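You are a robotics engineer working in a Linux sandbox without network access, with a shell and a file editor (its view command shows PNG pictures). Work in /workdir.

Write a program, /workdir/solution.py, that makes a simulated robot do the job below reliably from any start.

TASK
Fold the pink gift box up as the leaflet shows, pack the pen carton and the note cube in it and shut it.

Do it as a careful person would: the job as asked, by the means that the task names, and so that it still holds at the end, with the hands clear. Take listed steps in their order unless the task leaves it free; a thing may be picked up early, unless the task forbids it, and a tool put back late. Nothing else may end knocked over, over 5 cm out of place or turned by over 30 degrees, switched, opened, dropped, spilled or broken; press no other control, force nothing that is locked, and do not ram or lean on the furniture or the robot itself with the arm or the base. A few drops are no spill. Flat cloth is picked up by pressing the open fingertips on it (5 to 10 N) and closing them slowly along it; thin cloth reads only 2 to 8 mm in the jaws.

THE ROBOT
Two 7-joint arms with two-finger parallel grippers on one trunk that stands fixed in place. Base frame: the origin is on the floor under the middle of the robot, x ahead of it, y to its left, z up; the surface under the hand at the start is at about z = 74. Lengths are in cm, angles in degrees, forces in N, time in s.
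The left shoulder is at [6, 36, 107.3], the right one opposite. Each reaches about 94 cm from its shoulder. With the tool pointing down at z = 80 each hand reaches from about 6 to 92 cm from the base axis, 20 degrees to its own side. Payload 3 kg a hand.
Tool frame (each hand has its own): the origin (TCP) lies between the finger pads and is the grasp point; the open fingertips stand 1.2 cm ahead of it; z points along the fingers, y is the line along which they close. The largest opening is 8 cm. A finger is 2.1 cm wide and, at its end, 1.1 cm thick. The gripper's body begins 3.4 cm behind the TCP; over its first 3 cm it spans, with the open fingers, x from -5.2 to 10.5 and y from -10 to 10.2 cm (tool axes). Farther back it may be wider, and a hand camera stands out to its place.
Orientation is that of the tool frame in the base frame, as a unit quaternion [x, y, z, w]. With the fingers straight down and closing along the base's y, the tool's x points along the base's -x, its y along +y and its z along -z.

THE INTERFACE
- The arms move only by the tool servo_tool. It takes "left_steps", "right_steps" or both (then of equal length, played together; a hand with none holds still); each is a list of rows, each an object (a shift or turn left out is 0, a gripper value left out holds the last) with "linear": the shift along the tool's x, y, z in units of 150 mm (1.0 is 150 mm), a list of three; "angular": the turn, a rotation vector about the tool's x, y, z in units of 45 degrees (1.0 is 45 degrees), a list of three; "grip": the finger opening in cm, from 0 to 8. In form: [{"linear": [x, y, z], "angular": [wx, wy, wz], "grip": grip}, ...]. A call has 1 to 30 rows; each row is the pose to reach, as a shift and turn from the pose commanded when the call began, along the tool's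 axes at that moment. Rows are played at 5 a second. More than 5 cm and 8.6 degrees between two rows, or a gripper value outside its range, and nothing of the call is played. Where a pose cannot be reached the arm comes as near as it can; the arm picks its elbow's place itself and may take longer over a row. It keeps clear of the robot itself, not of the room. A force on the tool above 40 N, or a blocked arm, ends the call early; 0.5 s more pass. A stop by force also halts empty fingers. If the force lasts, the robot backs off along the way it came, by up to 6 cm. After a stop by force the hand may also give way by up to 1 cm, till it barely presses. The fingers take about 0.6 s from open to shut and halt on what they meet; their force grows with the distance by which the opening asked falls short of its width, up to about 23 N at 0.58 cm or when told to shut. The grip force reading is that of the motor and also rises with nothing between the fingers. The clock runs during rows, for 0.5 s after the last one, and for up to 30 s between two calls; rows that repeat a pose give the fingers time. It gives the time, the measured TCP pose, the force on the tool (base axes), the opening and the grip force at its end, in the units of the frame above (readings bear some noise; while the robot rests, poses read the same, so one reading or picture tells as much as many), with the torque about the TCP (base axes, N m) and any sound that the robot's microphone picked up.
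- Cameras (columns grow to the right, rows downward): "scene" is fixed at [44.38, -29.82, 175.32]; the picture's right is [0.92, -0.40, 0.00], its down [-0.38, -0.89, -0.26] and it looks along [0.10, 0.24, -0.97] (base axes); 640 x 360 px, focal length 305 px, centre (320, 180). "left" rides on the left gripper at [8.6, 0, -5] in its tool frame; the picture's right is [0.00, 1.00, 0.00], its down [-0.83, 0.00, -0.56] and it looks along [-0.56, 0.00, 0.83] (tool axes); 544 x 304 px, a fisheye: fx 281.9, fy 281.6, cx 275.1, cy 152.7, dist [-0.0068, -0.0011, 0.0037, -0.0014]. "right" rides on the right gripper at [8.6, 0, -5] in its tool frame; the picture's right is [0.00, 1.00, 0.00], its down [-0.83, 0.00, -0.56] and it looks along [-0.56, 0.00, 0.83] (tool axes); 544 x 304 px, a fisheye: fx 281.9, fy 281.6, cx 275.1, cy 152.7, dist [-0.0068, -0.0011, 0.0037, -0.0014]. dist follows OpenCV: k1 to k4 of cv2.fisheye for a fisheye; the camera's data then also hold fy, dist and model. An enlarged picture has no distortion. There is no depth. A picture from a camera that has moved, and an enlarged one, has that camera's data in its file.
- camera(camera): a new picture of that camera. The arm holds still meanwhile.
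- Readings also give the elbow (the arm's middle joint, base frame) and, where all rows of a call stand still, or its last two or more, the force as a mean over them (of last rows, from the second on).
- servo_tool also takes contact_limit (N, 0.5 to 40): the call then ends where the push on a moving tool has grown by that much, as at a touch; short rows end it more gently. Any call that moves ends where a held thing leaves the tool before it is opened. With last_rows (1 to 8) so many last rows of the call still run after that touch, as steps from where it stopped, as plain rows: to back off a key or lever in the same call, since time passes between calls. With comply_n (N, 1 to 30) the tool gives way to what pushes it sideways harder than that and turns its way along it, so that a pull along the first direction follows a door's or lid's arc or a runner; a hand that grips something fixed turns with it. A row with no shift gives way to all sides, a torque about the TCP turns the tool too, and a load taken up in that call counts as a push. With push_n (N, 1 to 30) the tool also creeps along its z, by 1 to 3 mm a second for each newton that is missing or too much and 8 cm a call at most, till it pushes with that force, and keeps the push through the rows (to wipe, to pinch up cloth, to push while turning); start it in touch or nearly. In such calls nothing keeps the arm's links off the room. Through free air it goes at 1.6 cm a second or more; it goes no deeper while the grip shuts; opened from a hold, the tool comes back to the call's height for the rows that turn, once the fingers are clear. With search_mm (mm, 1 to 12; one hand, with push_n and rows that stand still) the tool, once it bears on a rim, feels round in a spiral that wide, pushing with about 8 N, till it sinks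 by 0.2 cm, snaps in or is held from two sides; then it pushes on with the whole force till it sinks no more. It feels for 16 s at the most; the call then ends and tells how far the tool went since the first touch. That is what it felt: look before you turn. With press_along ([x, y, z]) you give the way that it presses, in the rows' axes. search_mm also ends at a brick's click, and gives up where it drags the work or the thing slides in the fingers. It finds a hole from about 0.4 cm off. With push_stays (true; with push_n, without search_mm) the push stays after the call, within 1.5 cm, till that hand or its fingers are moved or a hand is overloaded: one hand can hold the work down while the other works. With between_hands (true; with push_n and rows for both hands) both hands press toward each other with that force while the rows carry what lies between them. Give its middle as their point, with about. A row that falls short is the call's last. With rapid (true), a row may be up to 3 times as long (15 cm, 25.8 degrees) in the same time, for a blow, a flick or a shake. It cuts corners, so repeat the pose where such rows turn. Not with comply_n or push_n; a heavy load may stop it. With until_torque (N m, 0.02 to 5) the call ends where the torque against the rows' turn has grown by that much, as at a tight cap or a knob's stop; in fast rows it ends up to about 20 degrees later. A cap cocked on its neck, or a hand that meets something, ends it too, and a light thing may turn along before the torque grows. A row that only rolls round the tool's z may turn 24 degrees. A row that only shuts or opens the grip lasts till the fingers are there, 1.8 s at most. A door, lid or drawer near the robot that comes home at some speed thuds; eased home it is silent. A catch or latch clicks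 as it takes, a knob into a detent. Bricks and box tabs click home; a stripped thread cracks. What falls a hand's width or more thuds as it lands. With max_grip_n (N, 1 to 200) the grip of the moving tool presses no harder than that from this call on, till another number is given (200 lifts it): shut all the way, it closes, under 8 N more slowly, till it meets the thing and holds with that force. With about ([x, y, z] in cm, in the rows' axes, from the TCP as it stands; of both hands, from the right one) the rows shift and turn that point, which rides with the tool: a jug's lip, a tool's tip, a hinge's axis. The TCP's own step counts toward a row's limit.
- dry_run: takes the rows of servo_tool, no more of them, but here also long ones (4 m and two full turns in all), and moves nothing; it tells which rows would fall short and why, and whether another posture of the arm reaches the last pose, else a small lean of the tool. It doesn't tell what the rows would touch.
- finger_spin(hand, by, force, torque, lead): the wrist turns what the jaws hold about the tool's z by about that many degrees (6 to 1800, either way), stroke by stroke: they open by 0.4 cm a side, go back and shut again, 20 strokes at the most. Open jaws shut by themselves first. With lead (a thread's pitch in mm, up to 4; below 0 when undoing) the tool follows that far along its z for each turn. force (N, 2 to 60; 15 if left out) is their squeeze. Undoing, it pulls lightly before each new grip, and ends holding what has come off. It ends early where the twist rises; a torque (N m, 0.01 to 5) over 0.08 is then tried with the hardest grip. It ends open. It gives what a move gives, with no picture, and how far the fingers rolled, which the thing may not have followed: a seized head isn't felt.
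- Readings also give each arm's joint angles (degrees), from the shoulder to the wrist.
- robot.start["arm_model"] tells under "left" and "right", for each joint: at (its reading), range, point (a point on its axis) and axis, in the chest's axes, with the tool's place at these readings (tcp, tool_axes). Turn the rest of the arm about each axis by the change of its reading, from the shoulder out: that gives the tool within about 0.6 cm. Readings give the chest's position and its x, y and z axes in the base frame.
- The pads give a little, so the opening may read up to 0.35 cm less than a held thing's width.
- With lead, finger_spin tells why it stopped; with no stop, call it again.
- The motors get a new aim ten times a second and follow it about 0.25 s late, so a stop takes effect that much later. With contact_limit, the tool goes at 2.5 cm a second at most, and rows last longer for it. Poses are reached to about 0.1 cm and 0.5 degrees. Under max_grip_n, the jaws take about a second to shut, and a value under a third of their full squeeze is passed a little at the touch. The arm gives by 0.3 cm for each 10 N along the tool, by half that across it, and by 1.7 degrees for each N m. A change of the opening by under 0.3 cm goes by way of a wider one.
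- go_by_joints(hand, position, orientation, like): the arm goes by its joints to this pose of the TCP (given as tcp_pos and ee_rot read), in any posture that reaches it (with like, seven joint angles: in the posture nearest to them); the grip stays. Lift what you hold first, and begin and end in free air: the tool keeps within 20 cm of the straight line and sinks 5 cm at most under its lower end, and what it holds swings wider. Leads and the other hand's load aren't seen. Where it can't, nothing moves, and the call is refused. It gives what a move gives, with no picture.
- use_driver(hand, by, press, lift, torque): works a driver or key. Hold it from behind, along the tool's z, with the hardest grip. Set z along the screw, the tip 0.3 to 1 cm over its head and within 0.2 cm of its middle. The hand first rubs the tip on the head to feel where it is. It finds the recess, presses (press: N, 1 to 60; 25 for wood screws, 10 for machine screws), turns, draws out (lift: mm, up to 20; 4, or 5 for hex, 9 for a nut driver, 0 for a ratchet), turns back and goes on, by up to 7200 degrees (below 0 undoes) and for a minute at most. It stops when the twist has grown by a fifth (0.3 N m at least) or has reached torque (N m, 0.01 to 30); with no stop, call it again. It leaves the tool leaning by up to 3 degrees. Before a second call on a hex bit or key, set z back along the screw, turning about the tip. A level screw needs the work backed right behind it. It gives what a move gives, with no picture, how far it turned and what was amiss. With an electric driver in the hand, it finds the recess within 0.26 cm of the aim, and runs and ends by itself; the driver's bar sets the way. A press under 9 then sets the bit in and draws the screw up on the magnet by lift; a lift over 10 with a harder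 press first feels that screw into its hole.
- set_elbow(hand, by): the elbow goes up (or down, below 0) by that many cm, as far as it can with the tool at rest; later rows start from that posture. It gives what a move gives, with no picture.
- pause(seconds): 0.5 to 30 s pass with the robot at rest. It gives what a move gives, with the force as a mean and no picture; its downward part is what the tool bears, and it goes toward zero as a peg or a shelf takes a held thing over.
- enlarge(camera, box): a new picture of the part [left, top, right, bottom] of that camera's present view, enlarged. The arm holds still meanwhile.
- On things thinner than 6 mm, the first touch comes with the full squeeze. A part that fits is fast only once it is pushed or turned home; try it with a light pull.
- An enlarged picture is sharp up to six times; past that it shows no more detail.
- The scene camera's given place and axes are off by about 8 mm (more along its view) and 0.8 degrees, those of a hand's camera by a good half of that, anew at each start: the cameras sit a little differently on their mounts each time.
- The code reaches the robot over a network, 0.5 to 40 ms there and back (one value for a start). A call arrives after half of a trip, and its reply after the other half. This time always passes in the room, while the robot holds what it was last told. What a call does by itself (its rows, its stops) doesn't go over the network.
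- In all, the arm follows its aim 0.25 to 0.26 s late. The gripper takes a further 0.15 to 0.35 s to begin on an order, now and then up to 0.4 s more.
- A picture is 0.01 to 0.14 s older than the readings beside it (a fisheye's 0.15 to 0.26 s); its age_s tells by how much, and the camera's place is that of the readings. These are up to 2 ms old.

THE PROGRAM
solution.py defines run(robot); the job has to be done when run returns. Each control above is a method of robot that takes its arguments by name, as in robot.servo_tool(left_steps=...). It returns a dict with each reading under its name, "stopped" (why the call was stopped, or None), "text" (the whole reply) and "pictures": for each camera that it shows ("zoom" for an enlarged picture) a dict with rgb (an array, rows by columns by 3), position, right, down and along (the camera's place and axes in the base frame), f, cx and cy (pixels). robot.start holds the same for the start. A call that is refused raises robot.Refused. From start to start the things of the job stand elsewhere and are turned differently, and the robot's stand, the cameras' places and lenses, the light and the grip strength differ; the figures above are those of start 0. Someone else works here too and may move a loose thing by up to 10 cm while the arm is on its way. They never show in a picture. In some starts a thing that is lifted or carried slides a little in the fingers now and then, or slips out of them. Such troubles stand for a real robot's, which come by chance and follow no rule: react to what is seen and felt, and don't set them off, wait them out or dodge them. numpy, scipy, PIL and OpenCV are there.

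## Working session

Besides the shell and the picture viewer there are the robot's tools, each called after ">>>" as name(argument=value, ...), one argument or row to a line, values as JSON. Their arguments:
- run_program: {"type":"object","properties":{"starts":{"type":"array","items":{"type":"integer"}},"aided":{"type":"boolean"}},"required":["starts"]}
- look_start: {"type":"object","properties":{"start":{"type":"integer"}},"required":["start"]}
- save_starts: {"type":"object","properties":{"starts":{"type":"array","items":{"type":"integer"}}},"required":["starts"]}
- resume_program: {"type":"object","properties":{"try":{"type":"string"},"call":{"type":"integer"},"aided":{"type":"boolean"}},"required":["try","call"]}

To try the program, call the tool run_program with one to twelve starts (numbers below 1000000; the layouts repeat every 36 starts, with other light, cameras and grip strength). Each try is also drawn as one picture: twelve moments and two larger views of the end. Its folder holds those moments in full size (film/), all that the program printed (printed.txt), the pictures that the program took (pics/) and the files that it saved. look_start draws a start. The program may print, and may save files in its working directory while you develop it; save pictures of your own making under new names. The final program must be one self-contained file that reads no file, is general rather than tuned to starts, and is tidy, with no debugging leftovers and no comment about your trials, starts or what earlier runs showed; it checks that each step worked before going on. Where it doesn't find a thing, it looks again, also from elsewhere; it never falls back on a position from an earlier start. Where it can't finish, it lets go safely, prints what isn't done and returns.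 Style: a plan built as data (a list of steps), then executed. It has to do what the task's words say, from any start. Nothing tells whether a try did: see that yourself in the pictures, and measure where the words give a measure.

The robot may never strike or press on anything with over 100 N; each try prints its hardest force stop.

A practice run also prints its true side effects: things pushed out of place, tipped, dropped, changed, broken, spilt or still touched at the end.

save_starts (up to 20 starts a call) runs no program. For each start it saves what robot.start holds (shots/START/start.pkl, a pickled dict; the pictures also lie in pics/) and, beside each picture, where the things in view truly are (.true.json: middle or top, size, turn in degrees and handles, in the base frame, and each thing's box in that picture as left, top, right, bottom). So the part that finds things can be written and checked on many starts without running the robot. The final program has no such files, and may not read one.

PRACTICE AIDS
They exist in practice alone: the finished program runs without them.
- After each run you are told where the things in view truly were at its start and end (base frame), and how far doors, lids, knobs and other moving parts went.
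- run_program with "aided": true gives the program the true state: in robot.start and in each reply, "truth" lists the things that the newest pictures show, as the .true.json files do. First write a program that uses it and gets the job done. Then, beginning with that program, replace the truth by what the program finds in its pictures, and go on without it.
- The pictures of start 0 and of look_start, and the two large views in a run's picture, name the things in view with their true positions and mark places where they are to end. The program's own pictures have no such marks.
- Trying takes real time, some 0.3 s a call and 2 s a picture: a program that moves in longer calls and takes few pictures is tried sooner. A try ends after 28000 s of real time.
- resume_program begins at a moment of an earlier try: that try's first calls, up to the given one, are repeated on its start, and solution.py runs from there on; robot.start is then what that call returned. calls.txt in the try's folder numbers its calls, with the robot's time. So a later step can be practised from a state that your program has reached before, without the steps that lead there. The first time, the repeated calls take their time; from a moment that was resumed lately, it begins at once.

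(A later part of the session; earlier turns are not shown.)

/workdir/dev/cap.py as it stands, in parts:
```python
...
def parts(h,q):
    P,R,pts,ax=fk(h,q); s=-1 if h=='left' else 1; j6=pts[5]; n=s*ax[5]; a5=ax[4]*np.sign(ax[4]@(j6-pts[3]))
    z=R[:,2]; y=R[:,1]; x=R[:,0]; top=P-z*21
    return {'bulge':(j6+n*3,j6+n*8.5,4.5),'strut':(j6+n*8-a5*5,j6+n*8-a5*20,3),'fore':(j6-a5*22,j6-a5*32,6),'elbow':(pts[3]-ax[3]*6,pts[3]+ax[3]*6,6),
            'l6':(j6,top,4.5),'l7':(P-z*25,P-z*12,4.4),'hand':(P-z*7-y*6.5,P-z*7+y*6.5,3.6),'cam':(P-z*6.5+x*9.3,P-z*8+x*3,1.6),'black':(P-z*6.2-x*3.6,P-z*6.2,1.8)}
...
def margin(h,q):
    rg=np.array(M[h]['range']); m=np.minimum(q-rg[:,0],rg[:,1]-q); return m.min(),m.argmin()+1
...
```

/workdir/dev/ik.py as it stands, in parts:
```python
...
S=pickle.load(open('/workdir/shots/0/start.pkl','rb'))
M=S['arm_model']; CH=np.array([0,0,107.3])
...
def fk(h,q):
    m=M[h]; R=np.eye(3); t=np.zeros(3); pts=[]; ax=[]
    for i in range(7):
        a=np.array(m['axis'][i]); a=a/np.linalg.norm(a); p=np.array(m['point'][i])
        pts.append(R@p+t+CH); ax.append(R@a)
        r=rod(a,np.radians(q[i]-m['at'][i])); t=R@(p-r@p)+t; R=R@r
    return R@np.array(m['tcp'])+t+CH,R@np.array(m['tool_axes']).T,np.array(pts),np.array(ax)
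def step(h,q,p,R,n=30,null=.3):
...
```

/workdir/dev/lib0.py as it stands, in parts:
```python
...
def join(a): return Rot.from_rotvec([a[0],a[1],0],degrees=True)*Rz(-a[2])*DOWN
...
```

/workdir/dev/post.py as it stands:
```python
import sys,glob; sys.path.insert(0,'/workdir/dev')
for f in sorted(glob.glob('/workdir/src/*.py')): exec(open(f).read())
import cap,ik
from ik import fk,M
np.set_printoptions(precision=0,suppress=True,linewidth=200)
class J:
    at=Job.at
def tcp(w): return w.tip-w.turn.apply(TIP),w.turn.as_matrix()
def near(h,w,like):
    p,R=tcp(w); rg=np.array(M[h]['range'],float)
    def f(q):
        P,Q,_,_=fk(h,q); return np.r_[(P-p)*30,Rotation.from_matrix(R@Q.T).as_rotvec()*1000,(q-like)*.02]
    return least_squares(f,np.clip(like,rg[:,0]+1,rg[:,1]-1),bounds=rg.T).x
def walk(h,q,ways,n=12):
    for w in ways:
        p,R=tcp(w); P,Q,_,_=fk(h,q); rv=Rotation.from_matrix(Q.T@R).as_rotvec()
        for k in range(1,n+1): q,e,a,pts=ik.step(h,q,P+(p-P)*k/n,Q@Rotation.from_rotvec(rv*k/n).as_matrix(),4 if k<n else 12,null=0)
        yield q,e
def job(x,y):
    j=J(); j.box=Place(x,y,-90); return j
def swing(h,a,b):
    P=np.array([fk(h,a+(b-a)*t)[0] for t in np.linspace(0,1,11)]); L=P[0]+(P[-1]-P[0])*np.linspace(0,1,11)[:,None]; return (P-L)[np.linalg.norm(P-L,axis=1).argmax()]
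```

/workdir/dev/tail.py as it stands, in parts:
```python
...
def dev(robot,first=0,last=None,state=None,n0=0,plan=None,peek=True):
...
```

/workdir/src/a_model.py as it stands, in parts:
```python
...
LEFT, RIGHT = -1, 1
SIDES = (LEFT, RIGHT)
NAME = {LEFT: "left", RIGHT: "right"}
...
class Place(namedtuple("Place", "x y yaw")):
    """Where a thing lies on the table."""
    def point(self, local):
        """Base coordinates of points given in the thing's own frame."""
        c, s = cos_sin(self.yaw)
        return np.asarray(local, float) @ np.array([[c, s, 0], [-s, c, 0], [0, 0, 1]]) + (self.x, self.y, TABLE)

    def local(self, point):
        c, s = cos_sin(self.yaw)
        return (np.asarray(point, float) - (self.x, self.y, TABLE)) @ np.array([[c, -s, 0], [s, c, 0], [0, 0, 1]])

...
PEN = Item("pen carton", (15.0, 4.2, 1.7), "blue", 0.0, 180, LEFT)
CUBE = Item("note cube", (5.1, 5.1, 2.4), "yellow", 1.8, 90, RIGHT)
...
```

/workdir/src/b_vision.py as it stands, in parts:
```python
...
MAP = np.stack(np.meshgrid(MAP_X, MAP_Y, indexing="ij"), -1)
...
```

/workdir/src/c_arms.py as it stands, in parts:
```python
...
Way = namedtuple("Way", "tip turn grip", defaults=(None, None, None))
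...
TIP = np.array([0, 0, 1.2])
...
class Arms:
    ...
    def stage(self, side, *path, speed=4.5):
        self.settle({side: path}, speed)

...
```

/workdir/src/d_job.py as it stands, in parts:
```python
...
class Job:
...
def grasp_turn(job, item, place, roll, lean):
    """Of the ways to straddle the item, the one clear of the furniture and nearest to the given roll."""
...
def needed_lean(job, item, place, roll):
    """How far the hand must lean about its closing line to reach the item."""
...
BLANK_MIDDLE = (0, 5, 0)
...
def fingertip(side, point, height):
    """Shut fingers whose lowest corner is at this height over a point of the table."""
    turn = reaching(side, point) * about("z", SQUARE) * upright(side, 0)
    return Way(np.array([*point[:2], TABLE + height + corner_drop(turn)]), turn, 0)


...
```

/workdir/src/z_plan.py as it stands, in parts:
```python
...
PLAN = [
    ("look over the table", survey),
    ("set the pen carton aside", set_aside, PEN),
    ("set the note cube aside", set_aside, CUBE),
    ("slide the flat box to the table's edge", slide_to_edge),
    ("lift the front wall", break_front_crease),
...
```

```bash
cd /workdir; nproc; cat > dev/sim.py <<'P'
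# offline posture simulator: min-norm IK through all rows; reports joint limits and arm-arm gaps
import os; os.environ['OMP_NUM_THREADS']=os.environ['OPENBLAS_NUM_THREADS']='1'
exec(open('/workdir/dev/post.py').read())
from multiprocessing import Pool
T9=np.linspace(0,1,7)[:,None,None]
def cloud(h,q):
    P=cap.parts(h,q); a=np.array([v[0] for v in P.values()]); b=np.array([v[1] for v in P.values()])
    return (a+(b-a)*T9).reshape(-1,3),np.tile([v[2] for v in P.values()],7),list(P)*7
def solve(h,q,p,R):
    rg=np.array(M[h]['range'],float); q=q.copy()
    for k in range(25):
        P,Q,pts,ax=fk(h,q); e=np.r_[(p-P)/30,cv2.Rodrigues(R@Q.T)[0].ravel()]
        if abs(e).max()<1e-3: break
        Jm=np.vstack([np.cross(ax,P-pts).T/30,ax.T]); w=np.ones(7)
        for _ in range(3):
            A=Jm*w; dq=np.degrees(A.T@np.linalg.solve(A@A.T+1e-3*np.eye(6),e)); dq*=min(1,4/abs(dq).max())
            bad=((q<=rg[:,0])&(dq<0))|((q>=rg[:,1])&(dq>0))
            if not bad.any(): break
            w[bad]=0
        q=np.clip(q+dq,*rg.T)
    return q,max(np.linalg.norm(e[:3])*30,np.degrees(np.linalg.norm(e[3:]))/5)
class Sim:
    class Refused(Exception): pass
    def __init__(s,P):
        s.P=P; s.q={d:near(NAME[d],Way(*P[d][:2]),np.array([20,10,0,130,0,40,-70.])) for d in SIDES}; s.start=s.read(); s.tag=0; s.rep={}; s.C={}; s.n=0; s.trace=[]
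    def read(s):
        r={'stopped':None,'text':'heard: click'}
        for d,(t,R,g) in s.P.items():
            n=NAME[d]; r.update({n+'_tcp_pos':t-R.apply(TIP),n+'_ee_rot':R.as_quat(),n+'_finger_gap':max(g,.27),n+'_contact_force':[0,0,20],n+'_joint angles':s.q[d],n+'_gripper_force':0})
        return r
    def pause(s,seconds): return s.read()
    def note(s,key,v,txt):
        if v<s.rep.get((s.tag,key),(1e9,))[0]: s.rep[s.tag,key]=(v,txt)
    def check(s,ds):
        for d in SIDES:
            if d in ds or d not in s.C: s.C[d]=cloud(NAME[d],s.q[d])
        (a,r,n),(b,w,m)=s.C[LEFT],s.C[RIGHT]; D=np.linalg.norm(a[:,None]-b,axis=-1)-r[:,None]-w
        hand=np.isin(n,('hand','cam','black'))[:,None]&np.isin(m,('hand','cam','black','l7'))|np.isin(n,('hand','cam','black','l7'))[:,None]&np.isin(m,('hand','cam','black'))
        for key,E,lim in (('G',np.where(hand,99,D),5),('H',np.where(hand,D,99),2)):
            i,k=np.unravel_index(E.argmin(),E.shape)
            if E[i,k]<lim: s.note(key,E[i,k],f'{n[i]}/{m[k]}={E[i,k]:.1f}#{s.n}')
        for d in ds:
            v,j=cap.margin(NAME[d],s.q[d])
            if v<3: s.note('J%d'%d,v,f'{NAME[d][0]}J{j}:{v:.0f}#{s.n}')
    def go_by_joints(s,hand,position,orientation,like):
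        d=LEFT if hand=='left' else RIGHT; R=Rotation.from_quat(orientation); t=np.array(position)+R.apply(TIP); s.n+=1
        q=near(hand,Way(t,R),np.array(like,float)); dev=swing(hand,s.q[d],q)
        if np.linalg.norm(dev)>4: s.note('D',-np.linalg.norm(dev),f'{hand[0]}dev{dev.round()}')
        q0=s.q[d]
        for k in np.linspace(0,1,6): s.q[d]=q0+(q-q0)*k; s.check([d])
        s.P[d][:2]=t,R; s.trace.append((s.tag,s.n,'joints',s.q[LEFT].round(),s.q[RIGHT].round())); return s.read()
    def servo_tool(s,**k):
        s.n+=1; S={d:list(s.P[d]) for d in SIDES}; ds=[d for d in SIDES if NAME[d]+'_steps' in k]
        for i in range(len(k.get('left_steps') or k['right_steps'])):
            for d in ds:
                row=k[NAME[d]+'_steps'][i]; t,R,_=S[d]; N=R*Rotation.from_rotvec(np.array(row['angular'])*45,degrees=True)
                p=t-R.apply(TIP)+R.apply(np.array(row['linear'])*15); o=s.P[d]
                assert np.linalg.norm(p-o[0]+o[1].apply(TIP))<5 and np.degrees((o[1].inv()*N).magnitude())<8.6,(s.tag,s.n,i)
                s.P[d]=[p+N.apply(TIP),N,row.get('grip',o[2])]; q0=s.q[d]; s.q[d],e=solve(NAME[d],q0,p,N.as_matrix())
                if e>.3: s.note('E%d'%d,-e,f'{NAME[d][0]}SHORT{e:.1f}#{s.n}')
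                if abs(s.q[d]-q0).max()>45: s.note('V%d'%d,-abs(s.q[d]-q0).max(),f'{NAME[d][0]}jump{abs(s.q[d]-q0).max():.0f}#{s.n}')
            s.check(ds)
        s.trace.append((s.tag,s.n,*[s.job.box.local(s.P[d][0]).round() for d in ds],s.q[LEFT].round(),s.q[RIGHT].round())); return s.read()
def require(*a): pass
def measure(job,*a,**k): return True
def holding(*a): return True
def packed(*a): return True
def sticking_out(*a): return 0
def pen_in_fingers(job,lean): return job.box.point((0,0,0))
Job.look=lambda s,c:None
def hover_over(job,item,roll,lean):
    place=job.items[item]; tilt=max(lean,needed_lean(job,item,place,roll),key=abs); turn=grasp_turn(job,item,place,roll,tilt); a=job.arms
    above=Way(place.point((0,0,1))-12*turn.apply([0,0,1]),turn,8); a.stage(item.hand,Way(np.append(above.tip[:2],max(above.tip[2],a.aim[item.hand].tip[2])),turn,8),above); return turn,tilt
def one(case,last=None):
    ex,ey,fx,wx,y=case; box=Place(ex,ey,-90)
    P={d:list(fingertip(d,box.point(BLANK_MIDDLE)-(0,d*19,0),14)) for d in SIDES}
    m=Sim(P); j=m.job=Job(m); j.box=j.edge_place=box; j.flat_place=Place(fx,y,-90); j.work_place=Place(wx,y,-90); j.furniture=np.zeros(MAP.shape[:2],bool)
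    j.items={PEN:Place(54,y+39,0),CUBE:Place(58,y-38,0)}
    for n,(title,step,*d) in list(enumerate(PLAN))[4:last]: m.tag=n; step(j,*d)
    return m
def text(case):
    m=one(case); return f'{case} '+'  '.join(f'{k[0]}:{v[1]}' for k,v in m.rep.items())
def cases(cap_x):
    out=[]
    for front,ey,y in ((29,6,6),(30,-2,0),(34.4,8,0),(39.8,0,0),(39.8,22,5.5),(39.8,22,10.5),(39.8,-8,0),(44.8,0,0),(49,5,1),(49,20,9)):
        back=front+48; out.append((round(float(np.clip(38.5,front+8.4,front+9.6)),1),ey,round(max(front+6,min(47,back-36)),1),round(max(front+7.5,min(cap_x,back-29)),1),y))
    return out
def sweep_all(cap_x):
    with Pool() as p:
        for t in p.imap(text,cases(cap_x)): print(t,flush=True)
if __name__=='__main__': sweep_all(float(sys.argv[1]))
P
time python3 dev/sim.py 50
```

```text
2
(38.5, 6, 41, 48, 6) 4:bulge/cam=4.0#7  8:rdev[ -8.  -5. -17.]  19:bulge/l7=-0.1#110  21:bulge/bulge=0.4#123  22:bulge/bulge=-0.2#124  27:bulge/l7=-0.3#164  29:lJ1:0#178  31:bulge/cam=3.6#209
(38.5, -2, 42, 49, 0) 4:bulge/cam=3.8#7  5:rJ4:0#11  6:rJ6:0#20  6:rSHORT4.9#20  7:rJ5:0#25  7:rSHORT5.0#30  8:rJ5:0#40  8:rSHORT7.7#41  8:rdev[ 7.  2. -8.]  9:rJ4:0#43  12:bulge/bulge=-2.0#69  13:bulge/bulge=-2.0#70  19:bulge/bulge=1.4#110  21:bulge/bulge=-2.6#122  22:bulge/bulge=-4.2#124  27:bulge/l7=-0.2#163  29:lJ1:0#177  30:rdev[ 0. -1.  4.]  31:bulge/cam=3.3#208
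(42.8, 8, 46.4, 50.0, 0) 4:bulge/cam=4.0#7  6:rJ5:0#20  6:rSHORT5.6#20  7:rJ5:0#25  7:rSHORT5.9#30  8:rJ5:0#40  8:rSHORT7.4#41  8:rdev[ 9.  1. -5.]  12:bulge/bulge=1.6#69  13:bulge/bulge=1.3#72  21:bulge/bulge=3.9#123  22:bulge/bulge=3.3#125  27:bulge/l7=1.7#164  31:bulge/cam=3.2#209
(48.2, 0, 47, 50.0, 0) 4:bulge/cam=3.8#7  6:rJ5:0#20  6:rSHORT5.7#20  7:rJ5:0#25  7:rSHORT6.0#30  8:rJ5:0#40  8:rSHORT7.4#41  8:rdev[ 9.  0. -5.]  12:bulge/bulge=2.0#69  13:bulge/bulge=1.7#72  19:bulge/l7=2.6#109  21:bulge/bulge=0.5#122  22:bulge/bulge=-0.1#123  27:bulge/l7=-0.2#163  31:bulge/cam=3.2#209
(48.2, 22, 47, 50.0, 5.5) 4:ljump52#1  4:cam/bulge=3.9#7  6:rJ6:0#20  6:rSHORT5.8#20  6:bulge/l6=4.0#23  7:rJ7:0#25  7:rSHORT6.1#30  8:rJ5:0#40  8:rSHORT12.8#41  8:rjump45#41  8:rdev[12. -1.  8.]  12:bulge/l7=4.7#69  13:bulge/l7=3.6#72  14:bulge/hand=4.5#77  19:bulge/l7=3.0#107  21:bulge/bulge=0.3#124  22:bulge/bulge=-0.5#125  27:bulge/l7=0.4#165  29:lJ7:0#175  31:bulge/cam=3.5#210
(48.2, 22, 47, 50.0, 10.5) 4:ljump52#1  4:cam/bulge=3.9#7  6:rJ6:0#20  6:rSHORT6.1#20  6:bulge/l6=3.2#23  7:rJ7:0#25  7:rSHORT6.3#30  8:rJ5:0#40  8:rSHORT14.4#41  8:rjump45#41  8:rdev[12. -0.  8.]  12:bulge/l7=4.2#69  13:bulge/l7=3.1#72  14:bulge/hand=3.8#77  19:bulge/l7=0.1#111  21:bulge/bulge=0.6#124  22:bulge/bulge=-0.1#125  27:bulge/l7=-0.1#165  29:lJ7:0#174  31:bulge/cam=3.7#210
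(48.2, -8, 47, 50.0, 0) 4:bulge/cam=3.7#7  5:rjump57#11  6:rjump48#24  7:rJ6:0#25  7:rSHORT6.0#30  8:rJ5:0#40  8:rSHORT7.4#41  8:rdev[ 9.  0. -5.]  12:bulge/bulge=2.0#69  13:bulge/bulge=1.7#72  19:bulge/l7=2.7#105  21:bulge/bulge=0.5#122  22:bulge/bulge=-0.1#123  27:bulge/l7=-0.2#163  29:lJ1:0#177  31:bulge/cam=3.2#208
(53.2, 0, 50.8, 52.3, 0) 4:bulge/cam=3.8#7  5:rjump55#11  6:rJ6:0#20  6:rSHORT6.4#20  7:rJ5:0#25  7:rSHORT6.7#30  8:rJ5:0#40  8:rSHORT12.6#41  8:rdev[12. -2. 10.]  12:bulge/bulge=2.8#69  13:bulge/bulge=2.4#72  19:bulge/bulge=2.9#110  21:bulge/bulge=0.3#122  22:bulge/bulge=-0.3#123  27:bulge/l7=1.7#164  31:bulge/cam=3.2#209
(57.4, 5, 55, 56.5, 1) 4:bulge/cam=3.9#7  5:rJ6:0#12  12:bulge/bulge=3.8#69  13:bulge/bulge=3.1#72  19:bulge/bulge=4.3#111  21:bulge/bulge=4.3#123  22:bulge/bulge=3.5#125  27:bulge/l7=1.5#164  31:bulge/cam=3.2#208
(57.4, 20, 55, 56.5, 9) 4:ljump54#1  4:rSHORT9.0#8  4:cam/bulge=3.5#7  4:rJ4:0#8  5:rdev[-4. 21. 12.]  5:rJ4:0#10  6:rJ6:0#21  6:rSHORT7.5#21  6:bulge/l6=4.5#24  7:rJ7:0#26  7:rSHORT7.9#31  8:rSHORT16.6#42  8:rJ5:0#41  8:rdev[14.  4.  4.]  19:bulge/bulge=2.5#112  21:bulge/bulge=1.4#124  22:bulge/bulge=0.8#125  27:bulge/l7=-0.2#165  29:lJ7:0#175  31:bulge/cam=3.5#209/workdir/dev/sim.py:16: RuntimeWarning: divide by zero encountered in scalar divide
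  A=Jm*w; dq=np.degrees(A.T@np.linalg.solve(A@A.T+1e-3*np.eye(6),e)); dq*=min(1,4/abs(dq).max())

real	0m41.562s
user	1m0.439s
sys	0m5.767s
```

```bash
cd /workdir; ls; wc -l src/*.py dev/*; cat dev/b.sh
```

```text
__pycache__
dev
pics
runs
shots
solution.py
src
start0
   148 src/a_model.py
   201 src/b_vision.py
   178 src/c_arms.py
   365 src/d_job.py
   369 src/e_fold.py
   212 src/f_close.py
    65 src/z_plan.py
     5 dev/b.sh
    32 dev/cap.py
    62 dev/geo.py
    32 dev/ik.py
     3 dev/l.sh
     2 dev/layouts.pkl
   117 dev/lib0.py
    20 dev/m2.py
     2 dev/mk.sh
    86 dev/mock.py
    22 dev/post.py
    16 dev/probe.py
    17 dev/probe2.py
     6 dev/res.py
    24 dev/s.sh
    16 dev/show.py
    91 dev/sim.py
   378 dev/st1.py
    84 dev/tail.py
    25 dev/util.py
  2578 total
#!/bin/bash
# build solution.py = src/* + dev tail + stdin ; "final" = no tail
cd /workdir
if [ "$1" = final ]; then cat src/*.py > solution.py; else cat src/*.py dev/tail.py - > solution.py; fi
python3 -m py_compile solution.py
```

```bash
cd /workdir; cat src/a_model.py src/c_arms.py
```

```text
"""Fold the flat gift box, pack the pen carton and the note cube, and shut the lid.

Lengths are in cm and angles in degrees. The box frame has its origin on the table under the
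middle of the box floor, u toward the right side wall, v toward the lid and z up. A hand and
the side of the box that it works on share a sign: LEFT is -1 and RIGHT is +1.
"""
import re
from collections import namedtuple
from contextlib import suppress
from itertools import product

import cv2
import numpy as np
from scipy import ndimage
from scipy.optimize import least_squares
from scipy.spatial.transform import Rotation

LEFT, RIGHT = -1, 1
SIDES = (LEFT, RIGHT)
NAME = {LEFT: "left", RIGHT: "right"}
TABLE = 74.0
SQUARE = -90.0


class Failed(Exception):
    """A step did not have the result that the next one needs."""


class Blocked(Failed):
    """A hand ran into something."""


class OutOfReach(Failed):
    """An arm could not follow its path to the end."""


def require(condition, complaint):
    if not condition:
        raise Failed(complaint)


def cos_sin(angle):
    return np.cos(np.radians(angle)), np.sin(np.radians(angle))


def about(axis, angle):
    return Rotation.from_euler(axis, angle, degrees=True)


def wrapped(angle, period=360.0):
    return (angle + period / 2) % period - period / 2


def sweep(start, end, step):
    """Values from start to end, both included, at most step apart."""
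    return np.linspace(start, end, int(np.ceil(abs(end - start) / step)) + 1)


class Place(namedtuple("Place", "x y yaw")):
    """Where a thing lies on the table."""

    def point(self, local):
        """Base coordinates of points given in the thing's own frame."""
        c, s = cos_sin(self.yaw)
        return np.asarray(local, float) @ np.array([[c, s, 0], [-s, c, 0], [0, 0, 1]]) + (self.x, self.y, TABLE)

    def local(self, point):
        c, s = cos_sin(self.yaw)
        return (np.asarray(point, float) - (self.x, self.y, TABLE)) @ np.array([[c, -s, 0], [s, c, 0], [0, 0, 1]])

    def distance(self, other):
        return np.hypot(self.x - other.x, self.y - other.y)

    def same_as(self, other):
        return self.distance(other) < 0.6 and abs(wrapped(self.yaw - other.yaw)) < 2


# ---------------------------------------------------------------- the shapes of the things

CARD = 0.3
HALF_DEPTH, HALF_WIDTH, WALL, LID = 5.9, 9.83, 5.5, 11.45


def dense(corners, step=0.7):
    """A closed outline with points at most step apart."""
    corners = np.asarray(corners, float)
    return np.vstack([np.linspace(a, b, int(np.ceil(np.linalg.norm(b - a) / step)), endpoint=False)
                      for a, b in zip(corners, np.roll(corners, -1, 0))])


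def mirrored(half):
    return half + [(-u, v) for u, v in reversed(half)]


def blank_panels():
    """Each panel's parent, a point on its crease, the crease's axis and its outline when flat."""
    panels = {
        "floor": (None, (0, 0), (1, 0), mirrored([(9.83, -5.9), (9.83, 5.9)])),
        "front": ("floor", (0, -5.9), (-1, 0), mirrored([(9.49, -5.9), (9.49, -11.4), (1.1, -11.4), (0.6, -10.5)])),
        "back": ("floor", (0, 5.9), (1, 0), mirrored([(9.49, 5.9), (9.49, 11.4)])),
        "lid": ("back", (0, 11.4), (1, 0), mirrored([(8.7, 11.4), (8.7, 22.85)])),
        "flap": ("lid", (0, 22.85), (1, 0), mirrored([(8.2, 22.85), (8.2, 26.0), (7.7, 27.2), (6.5, 27.72)])),
    }
    ear = [(9.49, 6.15), (14.9, 6.15), (14.85, 9.7), (12.4, 11.05), (9.49, 11.2)]
    sided = {
        "front ear": ("front", 9.49, [(u, -v) for u, v in ear]),
        "back ear": ("back", 9.49, ear),
        "wing": ("lid", 8.7, [(8.7, 11.6), (10.2, 12.3), (11.8, 13.9), (13.25, 16.5), (13.25, 20.6), (8.7, 22.35)]),
        "outer": ("floor", 9.83, [(9.83, -5.9), (15.33, -5.9), (15.33, 5.9), (9.83, 5.9)]),
        "rim": ("outer", 15.33, [(15.33, -5.9), (16.0, -5.6), (16.0, 5.6), (15.33, 5.9)]),
        "inner": ("rim", 16.0, [(16.0, -5.6), (21.45, -5.3), (21.45, 5.3), (16.0, 5.6)]),
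    }
    for side in SIDES:
        for name, (parent, crease, outline) in sided.items():
            parent = (parent, side) if parent in sided else parent
            panels[name, side] = (parent, (side * crease, 0), (0, -side), [(side * u, v) for u, v in outline])
    return {name: (parent, np.array([*point, 0.0]), np.array([*axis, 0.0]), np.pad(dense(outline), ((0, 0), (0, 1))))
            for name, (parent, point, axis, outline) in panels.items()}


PANELS = blank_panels()


def box_faces(place, folds, eye):
    """The outline of each panel's face that is turned to the eye, for these crease angles."""
    frames, faces = {None: (np.eye(3), np.array([0, 0, CARD / 2]))}, []
    eye = place.local(eye)
    for name, (parent, point, axis, outline) in PANELS.items():
        turn, shift = frames[parent]
        fold = cv2.Rodrigues(axis * np.radians(folds.get(name, 0.0)))[0]
        turn, shift = frames[name] = turn @ fold, shift + turn @ (point - fold @ point)
        facing = np.clip((eye - shift) @ turn[:, 2], -1, 1) * CARD / 2
        faces.append(place.point(outline @ turn.T + shift + facing * turn[:, 2]))
    return faces


def block_faces(size, foot=0.0):
    """The six outlines of a block that stands on the table, from this height up."""
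    x, y = size[0] / 2, size[1] / 2
    low, high = (np.array([(-x, -y, z), (x, -y, z), (x, y, z), (-x, y, z)]) for z in (foot, size[2]))
    sides = [[low[k - 1], low[k], high[k], high[k - 1]] for k in range(4)]
    return [dense(face, 0.4) for face in (low, high, *sides)]


Item = namedtuple("Item", "name size colour colour_from period hand")
PEN = Item("pen carton", (15.0, 4.2, 1.7), "blue", 0.0, 180, LEFT)
CUBE = Item("note cube", (5.1, 5.1, 2.4), "yellow", 1.8, 90, RIGHT)
ITEMS = (PEN, CUBE)


# ---------------------------------------------------------------- moving

Way = namedtuple("Way", "tip turn grip", defaults=(None, None, None))
Way.__doc__ = "A place for the fingertips, an orientation and an opening; what is left out stays."
STILL = Way()
TIP = np.array([0, 0, 1.2])
DOWN = Rotation.from_quat([0, 1, 0, 0])
SHOULDER = {LEFT: np.array([6.0, 36.0]), RIGHT: np.array([6.0, -36.0])}
EASY_REACH, HAND_LENGTH = 76.5, 22.0
EASY_POSTURE = [10, 10, 0, 125, 0, 40, 10]
UPPER_ARM, FOREARM = 2, 4
FULL_GRIP = 200


def hand_axes(fingers, camera):
    """The orientation with the fingers along one direction and the camera on the side of the other."""
    z = np.array(fingers, float) / np.linalg.norm(fingers)
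    y = np.cross(z, camera) / np.linalg.norm(np.cross(z, camera))
    return Rotation.from_matrix(np.stack([np.cross(y, z), y, z], 1))


def upright(u, v):
    return hand_axes((0, 0, -1), (u, v, 0))


def from_side(side, pitch):
    c, s = cos_sin(pitch)
    return hand_axes((-side * c, 0, -s), (0, 0, 1))


def from_front(pitch):
    c, s = cos_sin(pitch)
    return hand_axes((0, c, -s), (0, 1, 0))


def along_wall(side, angle, lean=0.0):
    """Jaws astride a front wall that stands at this angle, with the camera out to one side."""
    c, s = cos_sin(angle)
    return hand_axes((0, c, -s), (side, 0, 0)) * about("y", -lean)


FACING = upright(0, -1)


def tilt_and_roll(side, turn):
    """An orientation as a tilt from straight down and a roll that lies within the wrist's range."""
    fingers = turn.apply([0, 0, 1])
    axis = np.cross([0, 0, -1], fingers)
    tilt = axis / (np.linalg.norm(axis) + 1e-12) * np.degrees(np.arctan2(np.linalg.norm(axis), -fingers[2]))
    camera = (Rotation.from_rotvec(-tilt, degrees=True) * turn).apply([1, 0, 0])
    return np.array([*tilt[:2], wrapped(np.degrees(np.arctan2(-side * camera[1], -camera[0])) - 55) + 55])


def orientation(side, values):
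    return Rotation.from_rotvec([*values[:2], 0], degrees=True) * about("z", side * values[2]) * DOWN


def reaching(side, point):
    """The tilt that keeps the wrist within easy reach while the fingertips are at this point."""
    out = np.asarray(point)[:2] - SHOULDER[side]
    angle = np.arcsin(np.clip((np.linalg.norm(out) - EASY_REACH) / HAND_LENGTH, 0, 0.6))
    return Rotation.from_rotvec(np.array([out[1], -out[0], 0]) / np.linalg.norm(out) * angle)


def corner_drop(turn, opening=0.0):
    """How far the fingertips' lowest corner lies below their middle."""
    return abs(turn.as_matrix()[2]) @ (1.05, opening / 2 + 1.1, 0)


class Arms:
    """Turns paths of Ways into rows, and keeps track of what each hand was last told."""

    def __init__(self, robot):
        self.robot, self.reading, self.clicks = robot, robot.start, 0
        self.aim = {side: self.pose(side) for side in SIDES}

    def pose(self, side):
        turn = Rotation.from_quat(self.reading[NAME[side] + "_ee_rot"])
        return Way(np.array(self.reading[NAME[side] + "_tcp_pos"]) + turn.apply(TIP), turn)

    def gap(self, side):
        return self.reading[NAME[side] + "_finger_gap"]

    def holds(self, side):
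        return self.gap(side) > 0.12 and self.reading[NAME[side] + "_gripper_force"] > 5

    def force(self, side):
        return np.array(self.reading[NAME[side] + "_contact_force"])

    def shifted(self, side, shift, grip=None):
        return Way(self.aim[side].tip + shift, None, grip)

    def rows(self, side, path, speed):
        tip, turn, _ = self.aim[side]
        rows = []
        for way in path:
            next_tip, next_turn = (tip if way.tip is None else way.tip), (turn if way.turn is None else way.turn)
            start, end = tilt_and_roll(side, turn), tilt_and_roll(side, next_turn)
            swing = np.linalg.norm(end[:2] - start[:2]) * 0.4 + np.linalg.norm(end - start)
            count = max(1, int(np.ceil(max(np.linalg.norm(next_tip - tip) / speed, swing / 8.4) - 1e-6)))
            rows += [Way(tip + (next_tip - tip) * part, orientation(side, start + (end - start) * part), way.grip)
                     for part in np.arange(1, count + 1) / count]
            tip, turn = next_tip, next_turn
        return rows

    def steps(self, side, rows):
        tip, turn, _ = self.aim[side]
        steps = []
        for row in rows:
            shift = row.tip - row.turn.apply(TIP) - tip + turn.apply(TIP)
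            steps.append({"linear": (turn.inv().apply(shift) / 15).tolist(),
                          "angular": ((turn.inv() * row.turn).as_rotvec(degrees=True) / 45).tolist()})
            if row.grip is not None:
                steps[-1]["grip"] = float(np.clip(row.grip, 0, 8))
        return steps

    def together(self, paths, speed=4.5, dodges=3, **options):
        """Play a path for each hand, at most speed cm a row. Tells whether the paths were played to their end.

        Where the wrists would meet, an empty hand leans outward about its fingertips and goes on.
        """
        rows = {side: self.rows(side, path, speed) for side, path in paths.items()}
        count = max(map(len, rows.values()))
        rows = {side: own + own[-1:] * (count - len(own)) for side, own in rows.items()}
        for first in range(0, count, 30):
            chunk = {side: own[first:first + 30] for side, own in rows.items()}
            self.reading = self.robot.servo_tool(
                **{NAME[side] + "_steps": self.steps(side, own) for side, own in chunk.items()}, **options)
            self.clicks += "heard: click" in self.reading["text"]
            stop = self.reading["stopped"] or ""
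            short = "short by" in self.reading["text"] or "as far as the arm can" in self.reading["text"]
            self.aim.update({side: self.pose(side) if stop or short else own[-1] for side, own in chunk.items()})
            crowded = re.search(r"(left|right) hand out of reach.*row (\d+): the arm would meet the other", self.reading["text"])
            side = crowded and (LEFT if crowded[1] == "left" else RIGHT)
            if crowded and dodges and not self.holds(side):
                rest = {hand: own[first + int(crowded[2]) - 1:] for hand, own in rows.items()}
                rest[side] = [row._replace(turn=about("x", 6 * side) * row.turn) for row in rest[side]]
                return self.together(rest, speed, dodges - 1, **options)
            if short:
                raise OutOfReach("a pose is out of the arm's reach")
            if stop and "as much as was asked" not in stop and "left the tool" not in stop:
                raise Blocked("the hand was blocked")
            if stop:
                return False
        return True

    def move(self, side, *path, speed=4.5, **options):
        return self.together({side: list(path)}, speed, **options)

    def settle(self, paths, speed=4.5):
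        """Play paths that end in free air, and go on from where the hands then truly are."""
        self.together({side: [*path, STILL, STILL] for side, path in paths.items()}, speed)
        for side in paths:
            self.aim[side] = Way(self.pose(side).tip, self.aim[side].turn)

    def stage(self, side, *path, speed=4.5):
        self.settle({side: path}, speed)

    def grip(self, side, opening):
        """Open or shut the jaws and give the opening that they reach."""
        if not self.move(side, *[Way(grip=opening)] * 3):
            self.move(side, *[Way(grip=opening)] * 3)
        return self.gap(side)

    def wait(self, seconds):
        self.reading = self.robot.pause(seconds=seconds)

    def twist(self, side, joint):
        return abs(self.reading[NAME[side] + "_joint angles"][joint])

    def ease(self, side):
        """Give the arm its usual posture again if elbow or wrist have wandered; the hand stays where it is."""
        if max(self.twist(side, UPPER_ARM), self.twist(side, FOREARM)) > 30:
            tip, turn, _ = self.aim[side]
            self.reading = self.robot.go_by_joints(hand=NAME[side], position=(tip - turn.apply(TIP)).tolist(),
                                                   orientation=turn.as_quat().tolist(), like=EASY_POSTURE)
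```

```bash
cd /workdir; cat src/b_vision.py
```

```text
# ---------------------------------------------------------------- seeing

CONTRAST = {"pink": 0.18, "blue": 0.06, "yellow": 0.5}


class View:
    """A picture with its camera. mount corrects the camera's given place and axes."""

    def __init__(self, picture, mount):
        self.picture, self.mount = picture, mount
        self.eye = np.array(picture["position"], float)
        self.axes = np.array([picture["right"], picture["down"], picture["along"]], float)
        level = np.log(cv2.GaussianBlur(picture["rgb"].astype(np.float32), (0, 0), 0.8) + 4)
        red, blue = level[..., 0] - level[..., 1], level[..., 2] - level[..., 1]
        lit = level[..., 1] > 3.0
        woody = lit & (red > 0.09) & (red < 0.35) & (blue < -0.17) & (blue > -0.5)
        wood_red, wood_blue = (np.median(red[woody]), np.median(blue[woody])) if woody.mean() > 0.03 else (0.2, -0.31)
        red, blue = red - wood_red, blue - wood_blue
        self.colours = {
            "wood": lit & (abs(red) < 0.075) & (abs(blue) < 0.14),
            "pink": lit & (red + blue > 0.3) & (red > -0.02),
            "blue": lit & (red < -0.35) & (blue > 0.4),
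            "yellow": lit & (red < -0.08) & (red > -0.28) & (blue < -0.04),
        }
        yellow = cv2.morphologyEx(self.colours["yellow"].astype(np.float32), cv2.MORPH_OPEN, np.ones((3, 3)))
        self.tints = {"pink": red + blue, "blue": -red, "yellow": cv2.morphologyEx(yellow, cv2.MORPH_CLOSE, np.ones((29, 29)))}

    def pixels(self, points, mount=None):
        mount = self.mount if mount is None else mount
        x, y, z = np.moveaxis(((points - self.eye) @ self.axes.T - mount[:3]) @ cv2.Rodrigues(np.radians(mount[3:]))[0], -1, 0)
        lens, radius = self.picture, np.hypot(x, y) + 1e-9
        angle = np.minimum(np.arctan2(radius, z), 1.45)
        if lens.get("model") == "fisheye":
            spread = angle * (1 + sum(k * angle ** (2 * n + 2) for n, k in enumerate(lens["dist"])))
        else:
            spread = np.tan(angle)
        return np.stack([lens["cx"] + lens["f"] * spread * x / radius,
                         lens["cy"] + lens.get("fy", lens["f"]) * spread * y / radius], -1) - 0.5

    def cover(self, faces):
        """The pixels that these faces would cover."""
        mask = np.zeros(self.picture["rgb"].shape[:2], np.uint8)
        for face in faces:
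            cv2.fillPoly(mask, [np.round(self.pixels(face) * 16).astype(np.int32)], 1, shift=4)
        return mask


def sample(image, pixels, outside=0.0):
    pixels = pixels.astype(np.float32)
    return cv2.remap(image.astype(np.float32), pixels[..., 0], pixels[..., 1], cv2.INTER_LINEAR, borderValue=outside)


CELL = 0.5
MAP_X, MAP_Y = np.arange(15, 110, CELL), np.arange(-80, 80, CELL)
MAP = np.stack(np.meshgrid(MAP_X, MAP_Y, indexing="ij"), -1)


def from_above(view, colour, height):
    """How much of each map cell shows this colour, were it all at that height over the table."""
    points = np.concatenate([MAP, np.full((*MAP.shape[:2], 1), TABLE + height)], -1)
    return sample(view.colours[colour], view.pixels(points))


def footprint(faces, corner=(MAP_X[0], MAP_Y[0]), shape=MAP.shape[:2]):
    """The map cells under these faces."""
    mask = np.zeros(shape, np.uint8)
    for face in faces:
        cv2.fillPoly(mask, [np.round((face[:, 1::-1] - corner[::-1]) / CELL * 16).astype(np.int32)], 1, shift=4)
    return mask


def search(evidence, faces_at, yaws, radius):
    """The place where a shape best fits a map of +1 (its colour) and -1 (bare table), and a score up to 1."""
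    cells = 2 * int(radius / CELL) + 1
    best = (-np.inf, None)
    for yaw in yaws:
        inside = footprint(faces_at(Place(0, 0, yaw)), (-radius, -radius), (cells, cells)).astype(np.float32)
        around = cv2.dilate(inside, np.ones((7, 7))) - inside
        score = cv2.filter2D(evidence, -1, 0.65 * inside / inside.sum() - 0.35 * around / around.sum(),
                             borderType=cv2.BORDER_CONSTANT)
        cell = np.unravel_index(score.argmax(), score.shape)
        if score[cell] > best[0]:
            best = (score[cell], Place(*MAP[cell], wrapped(yaw)))
    return best


def search_blank(views):
    votes = sum(from_above(view, "pink", CARD) - from_above(view, "wood", CARD) for view in views)
    return search(np.clip(votes, -1, 1), lambda place: box_faces(place, {}, (0, 0, 200)), range(0, 360, 4), 32)


def search_item(item, views, table):
    top = block_faces(item.size)[1]
    near = ndimage.binary_dilation(table, iterations=12)
    found = []
    for view in views:
        evidence = from_above(view, item.colour, item.size[2])
        evidence = cv2.morphologyEx(evidence, cv2.MORPH_CLOSE, np.ones((6, 6))) - from_above(view, "wood", item.size[2])
        found.append(search(evidence * near, lambda place: [place.point(top)], range(0, item.period, 6), 10))
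    return max(found, key=lambda hit: hit[0])


def match_outline(view, faces, colour, reach):
    """For the points on the faces' joint outline: their numbers, normals, and the colour's nearby edges."""
    mask = view.cover(faces)
    outlines = [view.pixels(face) for face in faces]
    points = np.vstack(outlines)
    along = np.vstack([np.roll(line, -1, 0) - np.roll(line, 1, 0) for line in outlines])
    normals = along[:, ::-1] * (1, -1) / (np.linalg.norm(along, axis=1, keepdims=True) + 1e-9)
    probes = sample(mask, points[:, None] + normals[:, None] * np.array([-5, -2.5, 2.5, 5])[:, None], np.nan)
    behind, ahead = probes[:, :2].mean(1), probes[:, 2:].mean(1)
    numbers = np.flatnonzero(abs(behind - ahead) > 0.9)
    if not len(numbers):
        return numbers, np.zeros((0, 2)), np.zeros((0, 2)), 0
    points, normals = points[numbers], normals[numbers] * np.sign(behind - ahead)[numbers, None]
    offsets = np.arange(-reach - 2, reach + 2.1, 0.5)
    profile = sample(view.tints[colour], points[:, None] + normals[:, None] * offsets[:, None], np.nan)
    drop, offsets = np.nan_to_num(profile[:, :-8] - profile[:, 8:]), offsets[4:-4]
    peak = (drop * (1 - 0.25 * abs(offsets) / reach)).argmax(1)
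    height = drop[np.arange(len(peak)), peak]
    weight = np.clip(drop - height[:, None] / 2, 0, None) * (abs(offsets - offsets[peak, None]) <= 3)
    shift = (weight * offsets).sum(1) / (weight.sum(1) + 1e-9)
    good = (height > CONTRAST[colour]) & (peak > 0) & (peak < len(offsets) - 1)
    return numbers[good], normals[good], (points + normals * shift[:, None])[good], len(numbers)


def fit_outline(views, faces_of, guess, doubt, colour, mount_of=None):
    """Shift the numbers in guess, each by about its doubt at most, till the modelled outline lies on the seen one.

    Gives the numbers and the share of the outline that then lies on an edge.
    """
    guess, doubt = np.array(guess, float), np.array(doubt, float)
    values, share = guess, 0.0

    def misses(trial):
        rows = [(trial - guess) / doubt]
        for view, (numbers, normals, edges, _) in zip(views, matches):
            pixels = view.pixels(np.vstack(faces_of(trial, view.eye))[numbers], mount_of and mount_of(trial, view))
            rows.append(((pixels - edges) * normals).sum(1))
        return np.concatenate(rows)

    for reach in (16, 10, 6, 4, 3):
        for view in views if mount_of else ():
            view.mount[:] = mount_of(values, view)
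        matches = [match_outline(view, faces_of(values, view.eye), colour, reach) for view in views]
        result = least_squares(misses, values, loss="cauchy", f_scale=reach / 4, x_scale=doubt, max_nfev=8)
        values = result.x
        share = (abs(result.fun[len(guess):]) < 1.5).sum() / max(20, sum(match[3] for match in matches))
    return values, share


def fit_item(item, place, views, lift=0.0):
    faces = [face + (0, 0, lift) for face in block_faces(item.size, item.colour_from)]
    values, share = fit_outline(views, lambda v, eye: [Place(*v).point(face) for face in faces],
                                place, (2, 2, 10), item.colour)
    return Place(*values), share


def fit_box(place, folds, loose, views):
    """The box's place and crease angles; loose gives the creases to measure, with their doubts."""
    def folds_of(values):
        return {**folds, **dict(zip(loose, values[3:]))}

    values, share = fit_outline(views, lambda v, eye: box_faces(Place(*v[:3]), folds_of(v), eye),
                                [*place, *(folds.get(name, 0) for name in loose)], [1, 1, 3, *loose.values()],
                                "pink")
    return Place(*values[:3]), folds_of(values), share


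def search_box(place, folds, views):
    """The place, up to 12 cm and 40 degrees from the given one, where the part-folded box best lies on pink."""
    outline = np.vstack(box_faces(Place(0, 0, 0), folds, (0, 0, 200)))[::3] - (0, 0, TABLE)
    shifts = np.array([(*shift, 0) for shift in product(sweep(-12, 12, 0.75), repeat=2)])
    evidence = [cv2.GaussianBlur(view.colours["pink"] - view.colours["wood"].astype(np.float32), (0, 0), 3) for view in views]
    found = []
    for yaw in place.yaw + sweep(-40, 40, 4):
        points = place._replace(yaw=yaw).point(outline) + shifts[:, None]
        scores = sum(sample(image, view.pixels(points)).mean(1) for image, view in zip(evidence, views))
        found.append((scores.max(), Place(*(shifts[scores.argmax(), :2] + place[:2]), yaw)))
    return max(found)[1]


def calibrate(place, views, mounts):
    """Find the flat blank's place together with the two hand cameras' mounts."""
    def mount_of(values, view):
        return values[3:9] if view.mount is mounts[LEFT] else values[9:]

    values, share = fit_outline(views, lambda v, eye: box_faces(Place(*v[:3]), {}, eye),
                                [*place, *np.zeros(12)], [2, 2, 5] + [0.5, 0.5, 0.9, 0.5, 0.5, 0.5] * 2, "pink", mount_of)
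    mounts[LEFT][:], mounts[RIGHT][:] = values[3:9], values[9:]
    return Place(*values[:3]), share


def table_top(views, things):
    """The map cells of bare table, counting those under the given footprints, in one piece."""
    wood = np.max([from_above(view, "wood", 0) for view in views], 0) > 0.5
    wood = ndimage.binary_opening(wood, np.ones((3, 3)))
    pieces, _ = ndimage.label(wood | ndimage.binary_dilation(things, iterations=4))
    return ndimage.binary_fill_holes(pieces == np.bincount(pieces[things]).argmax())
```

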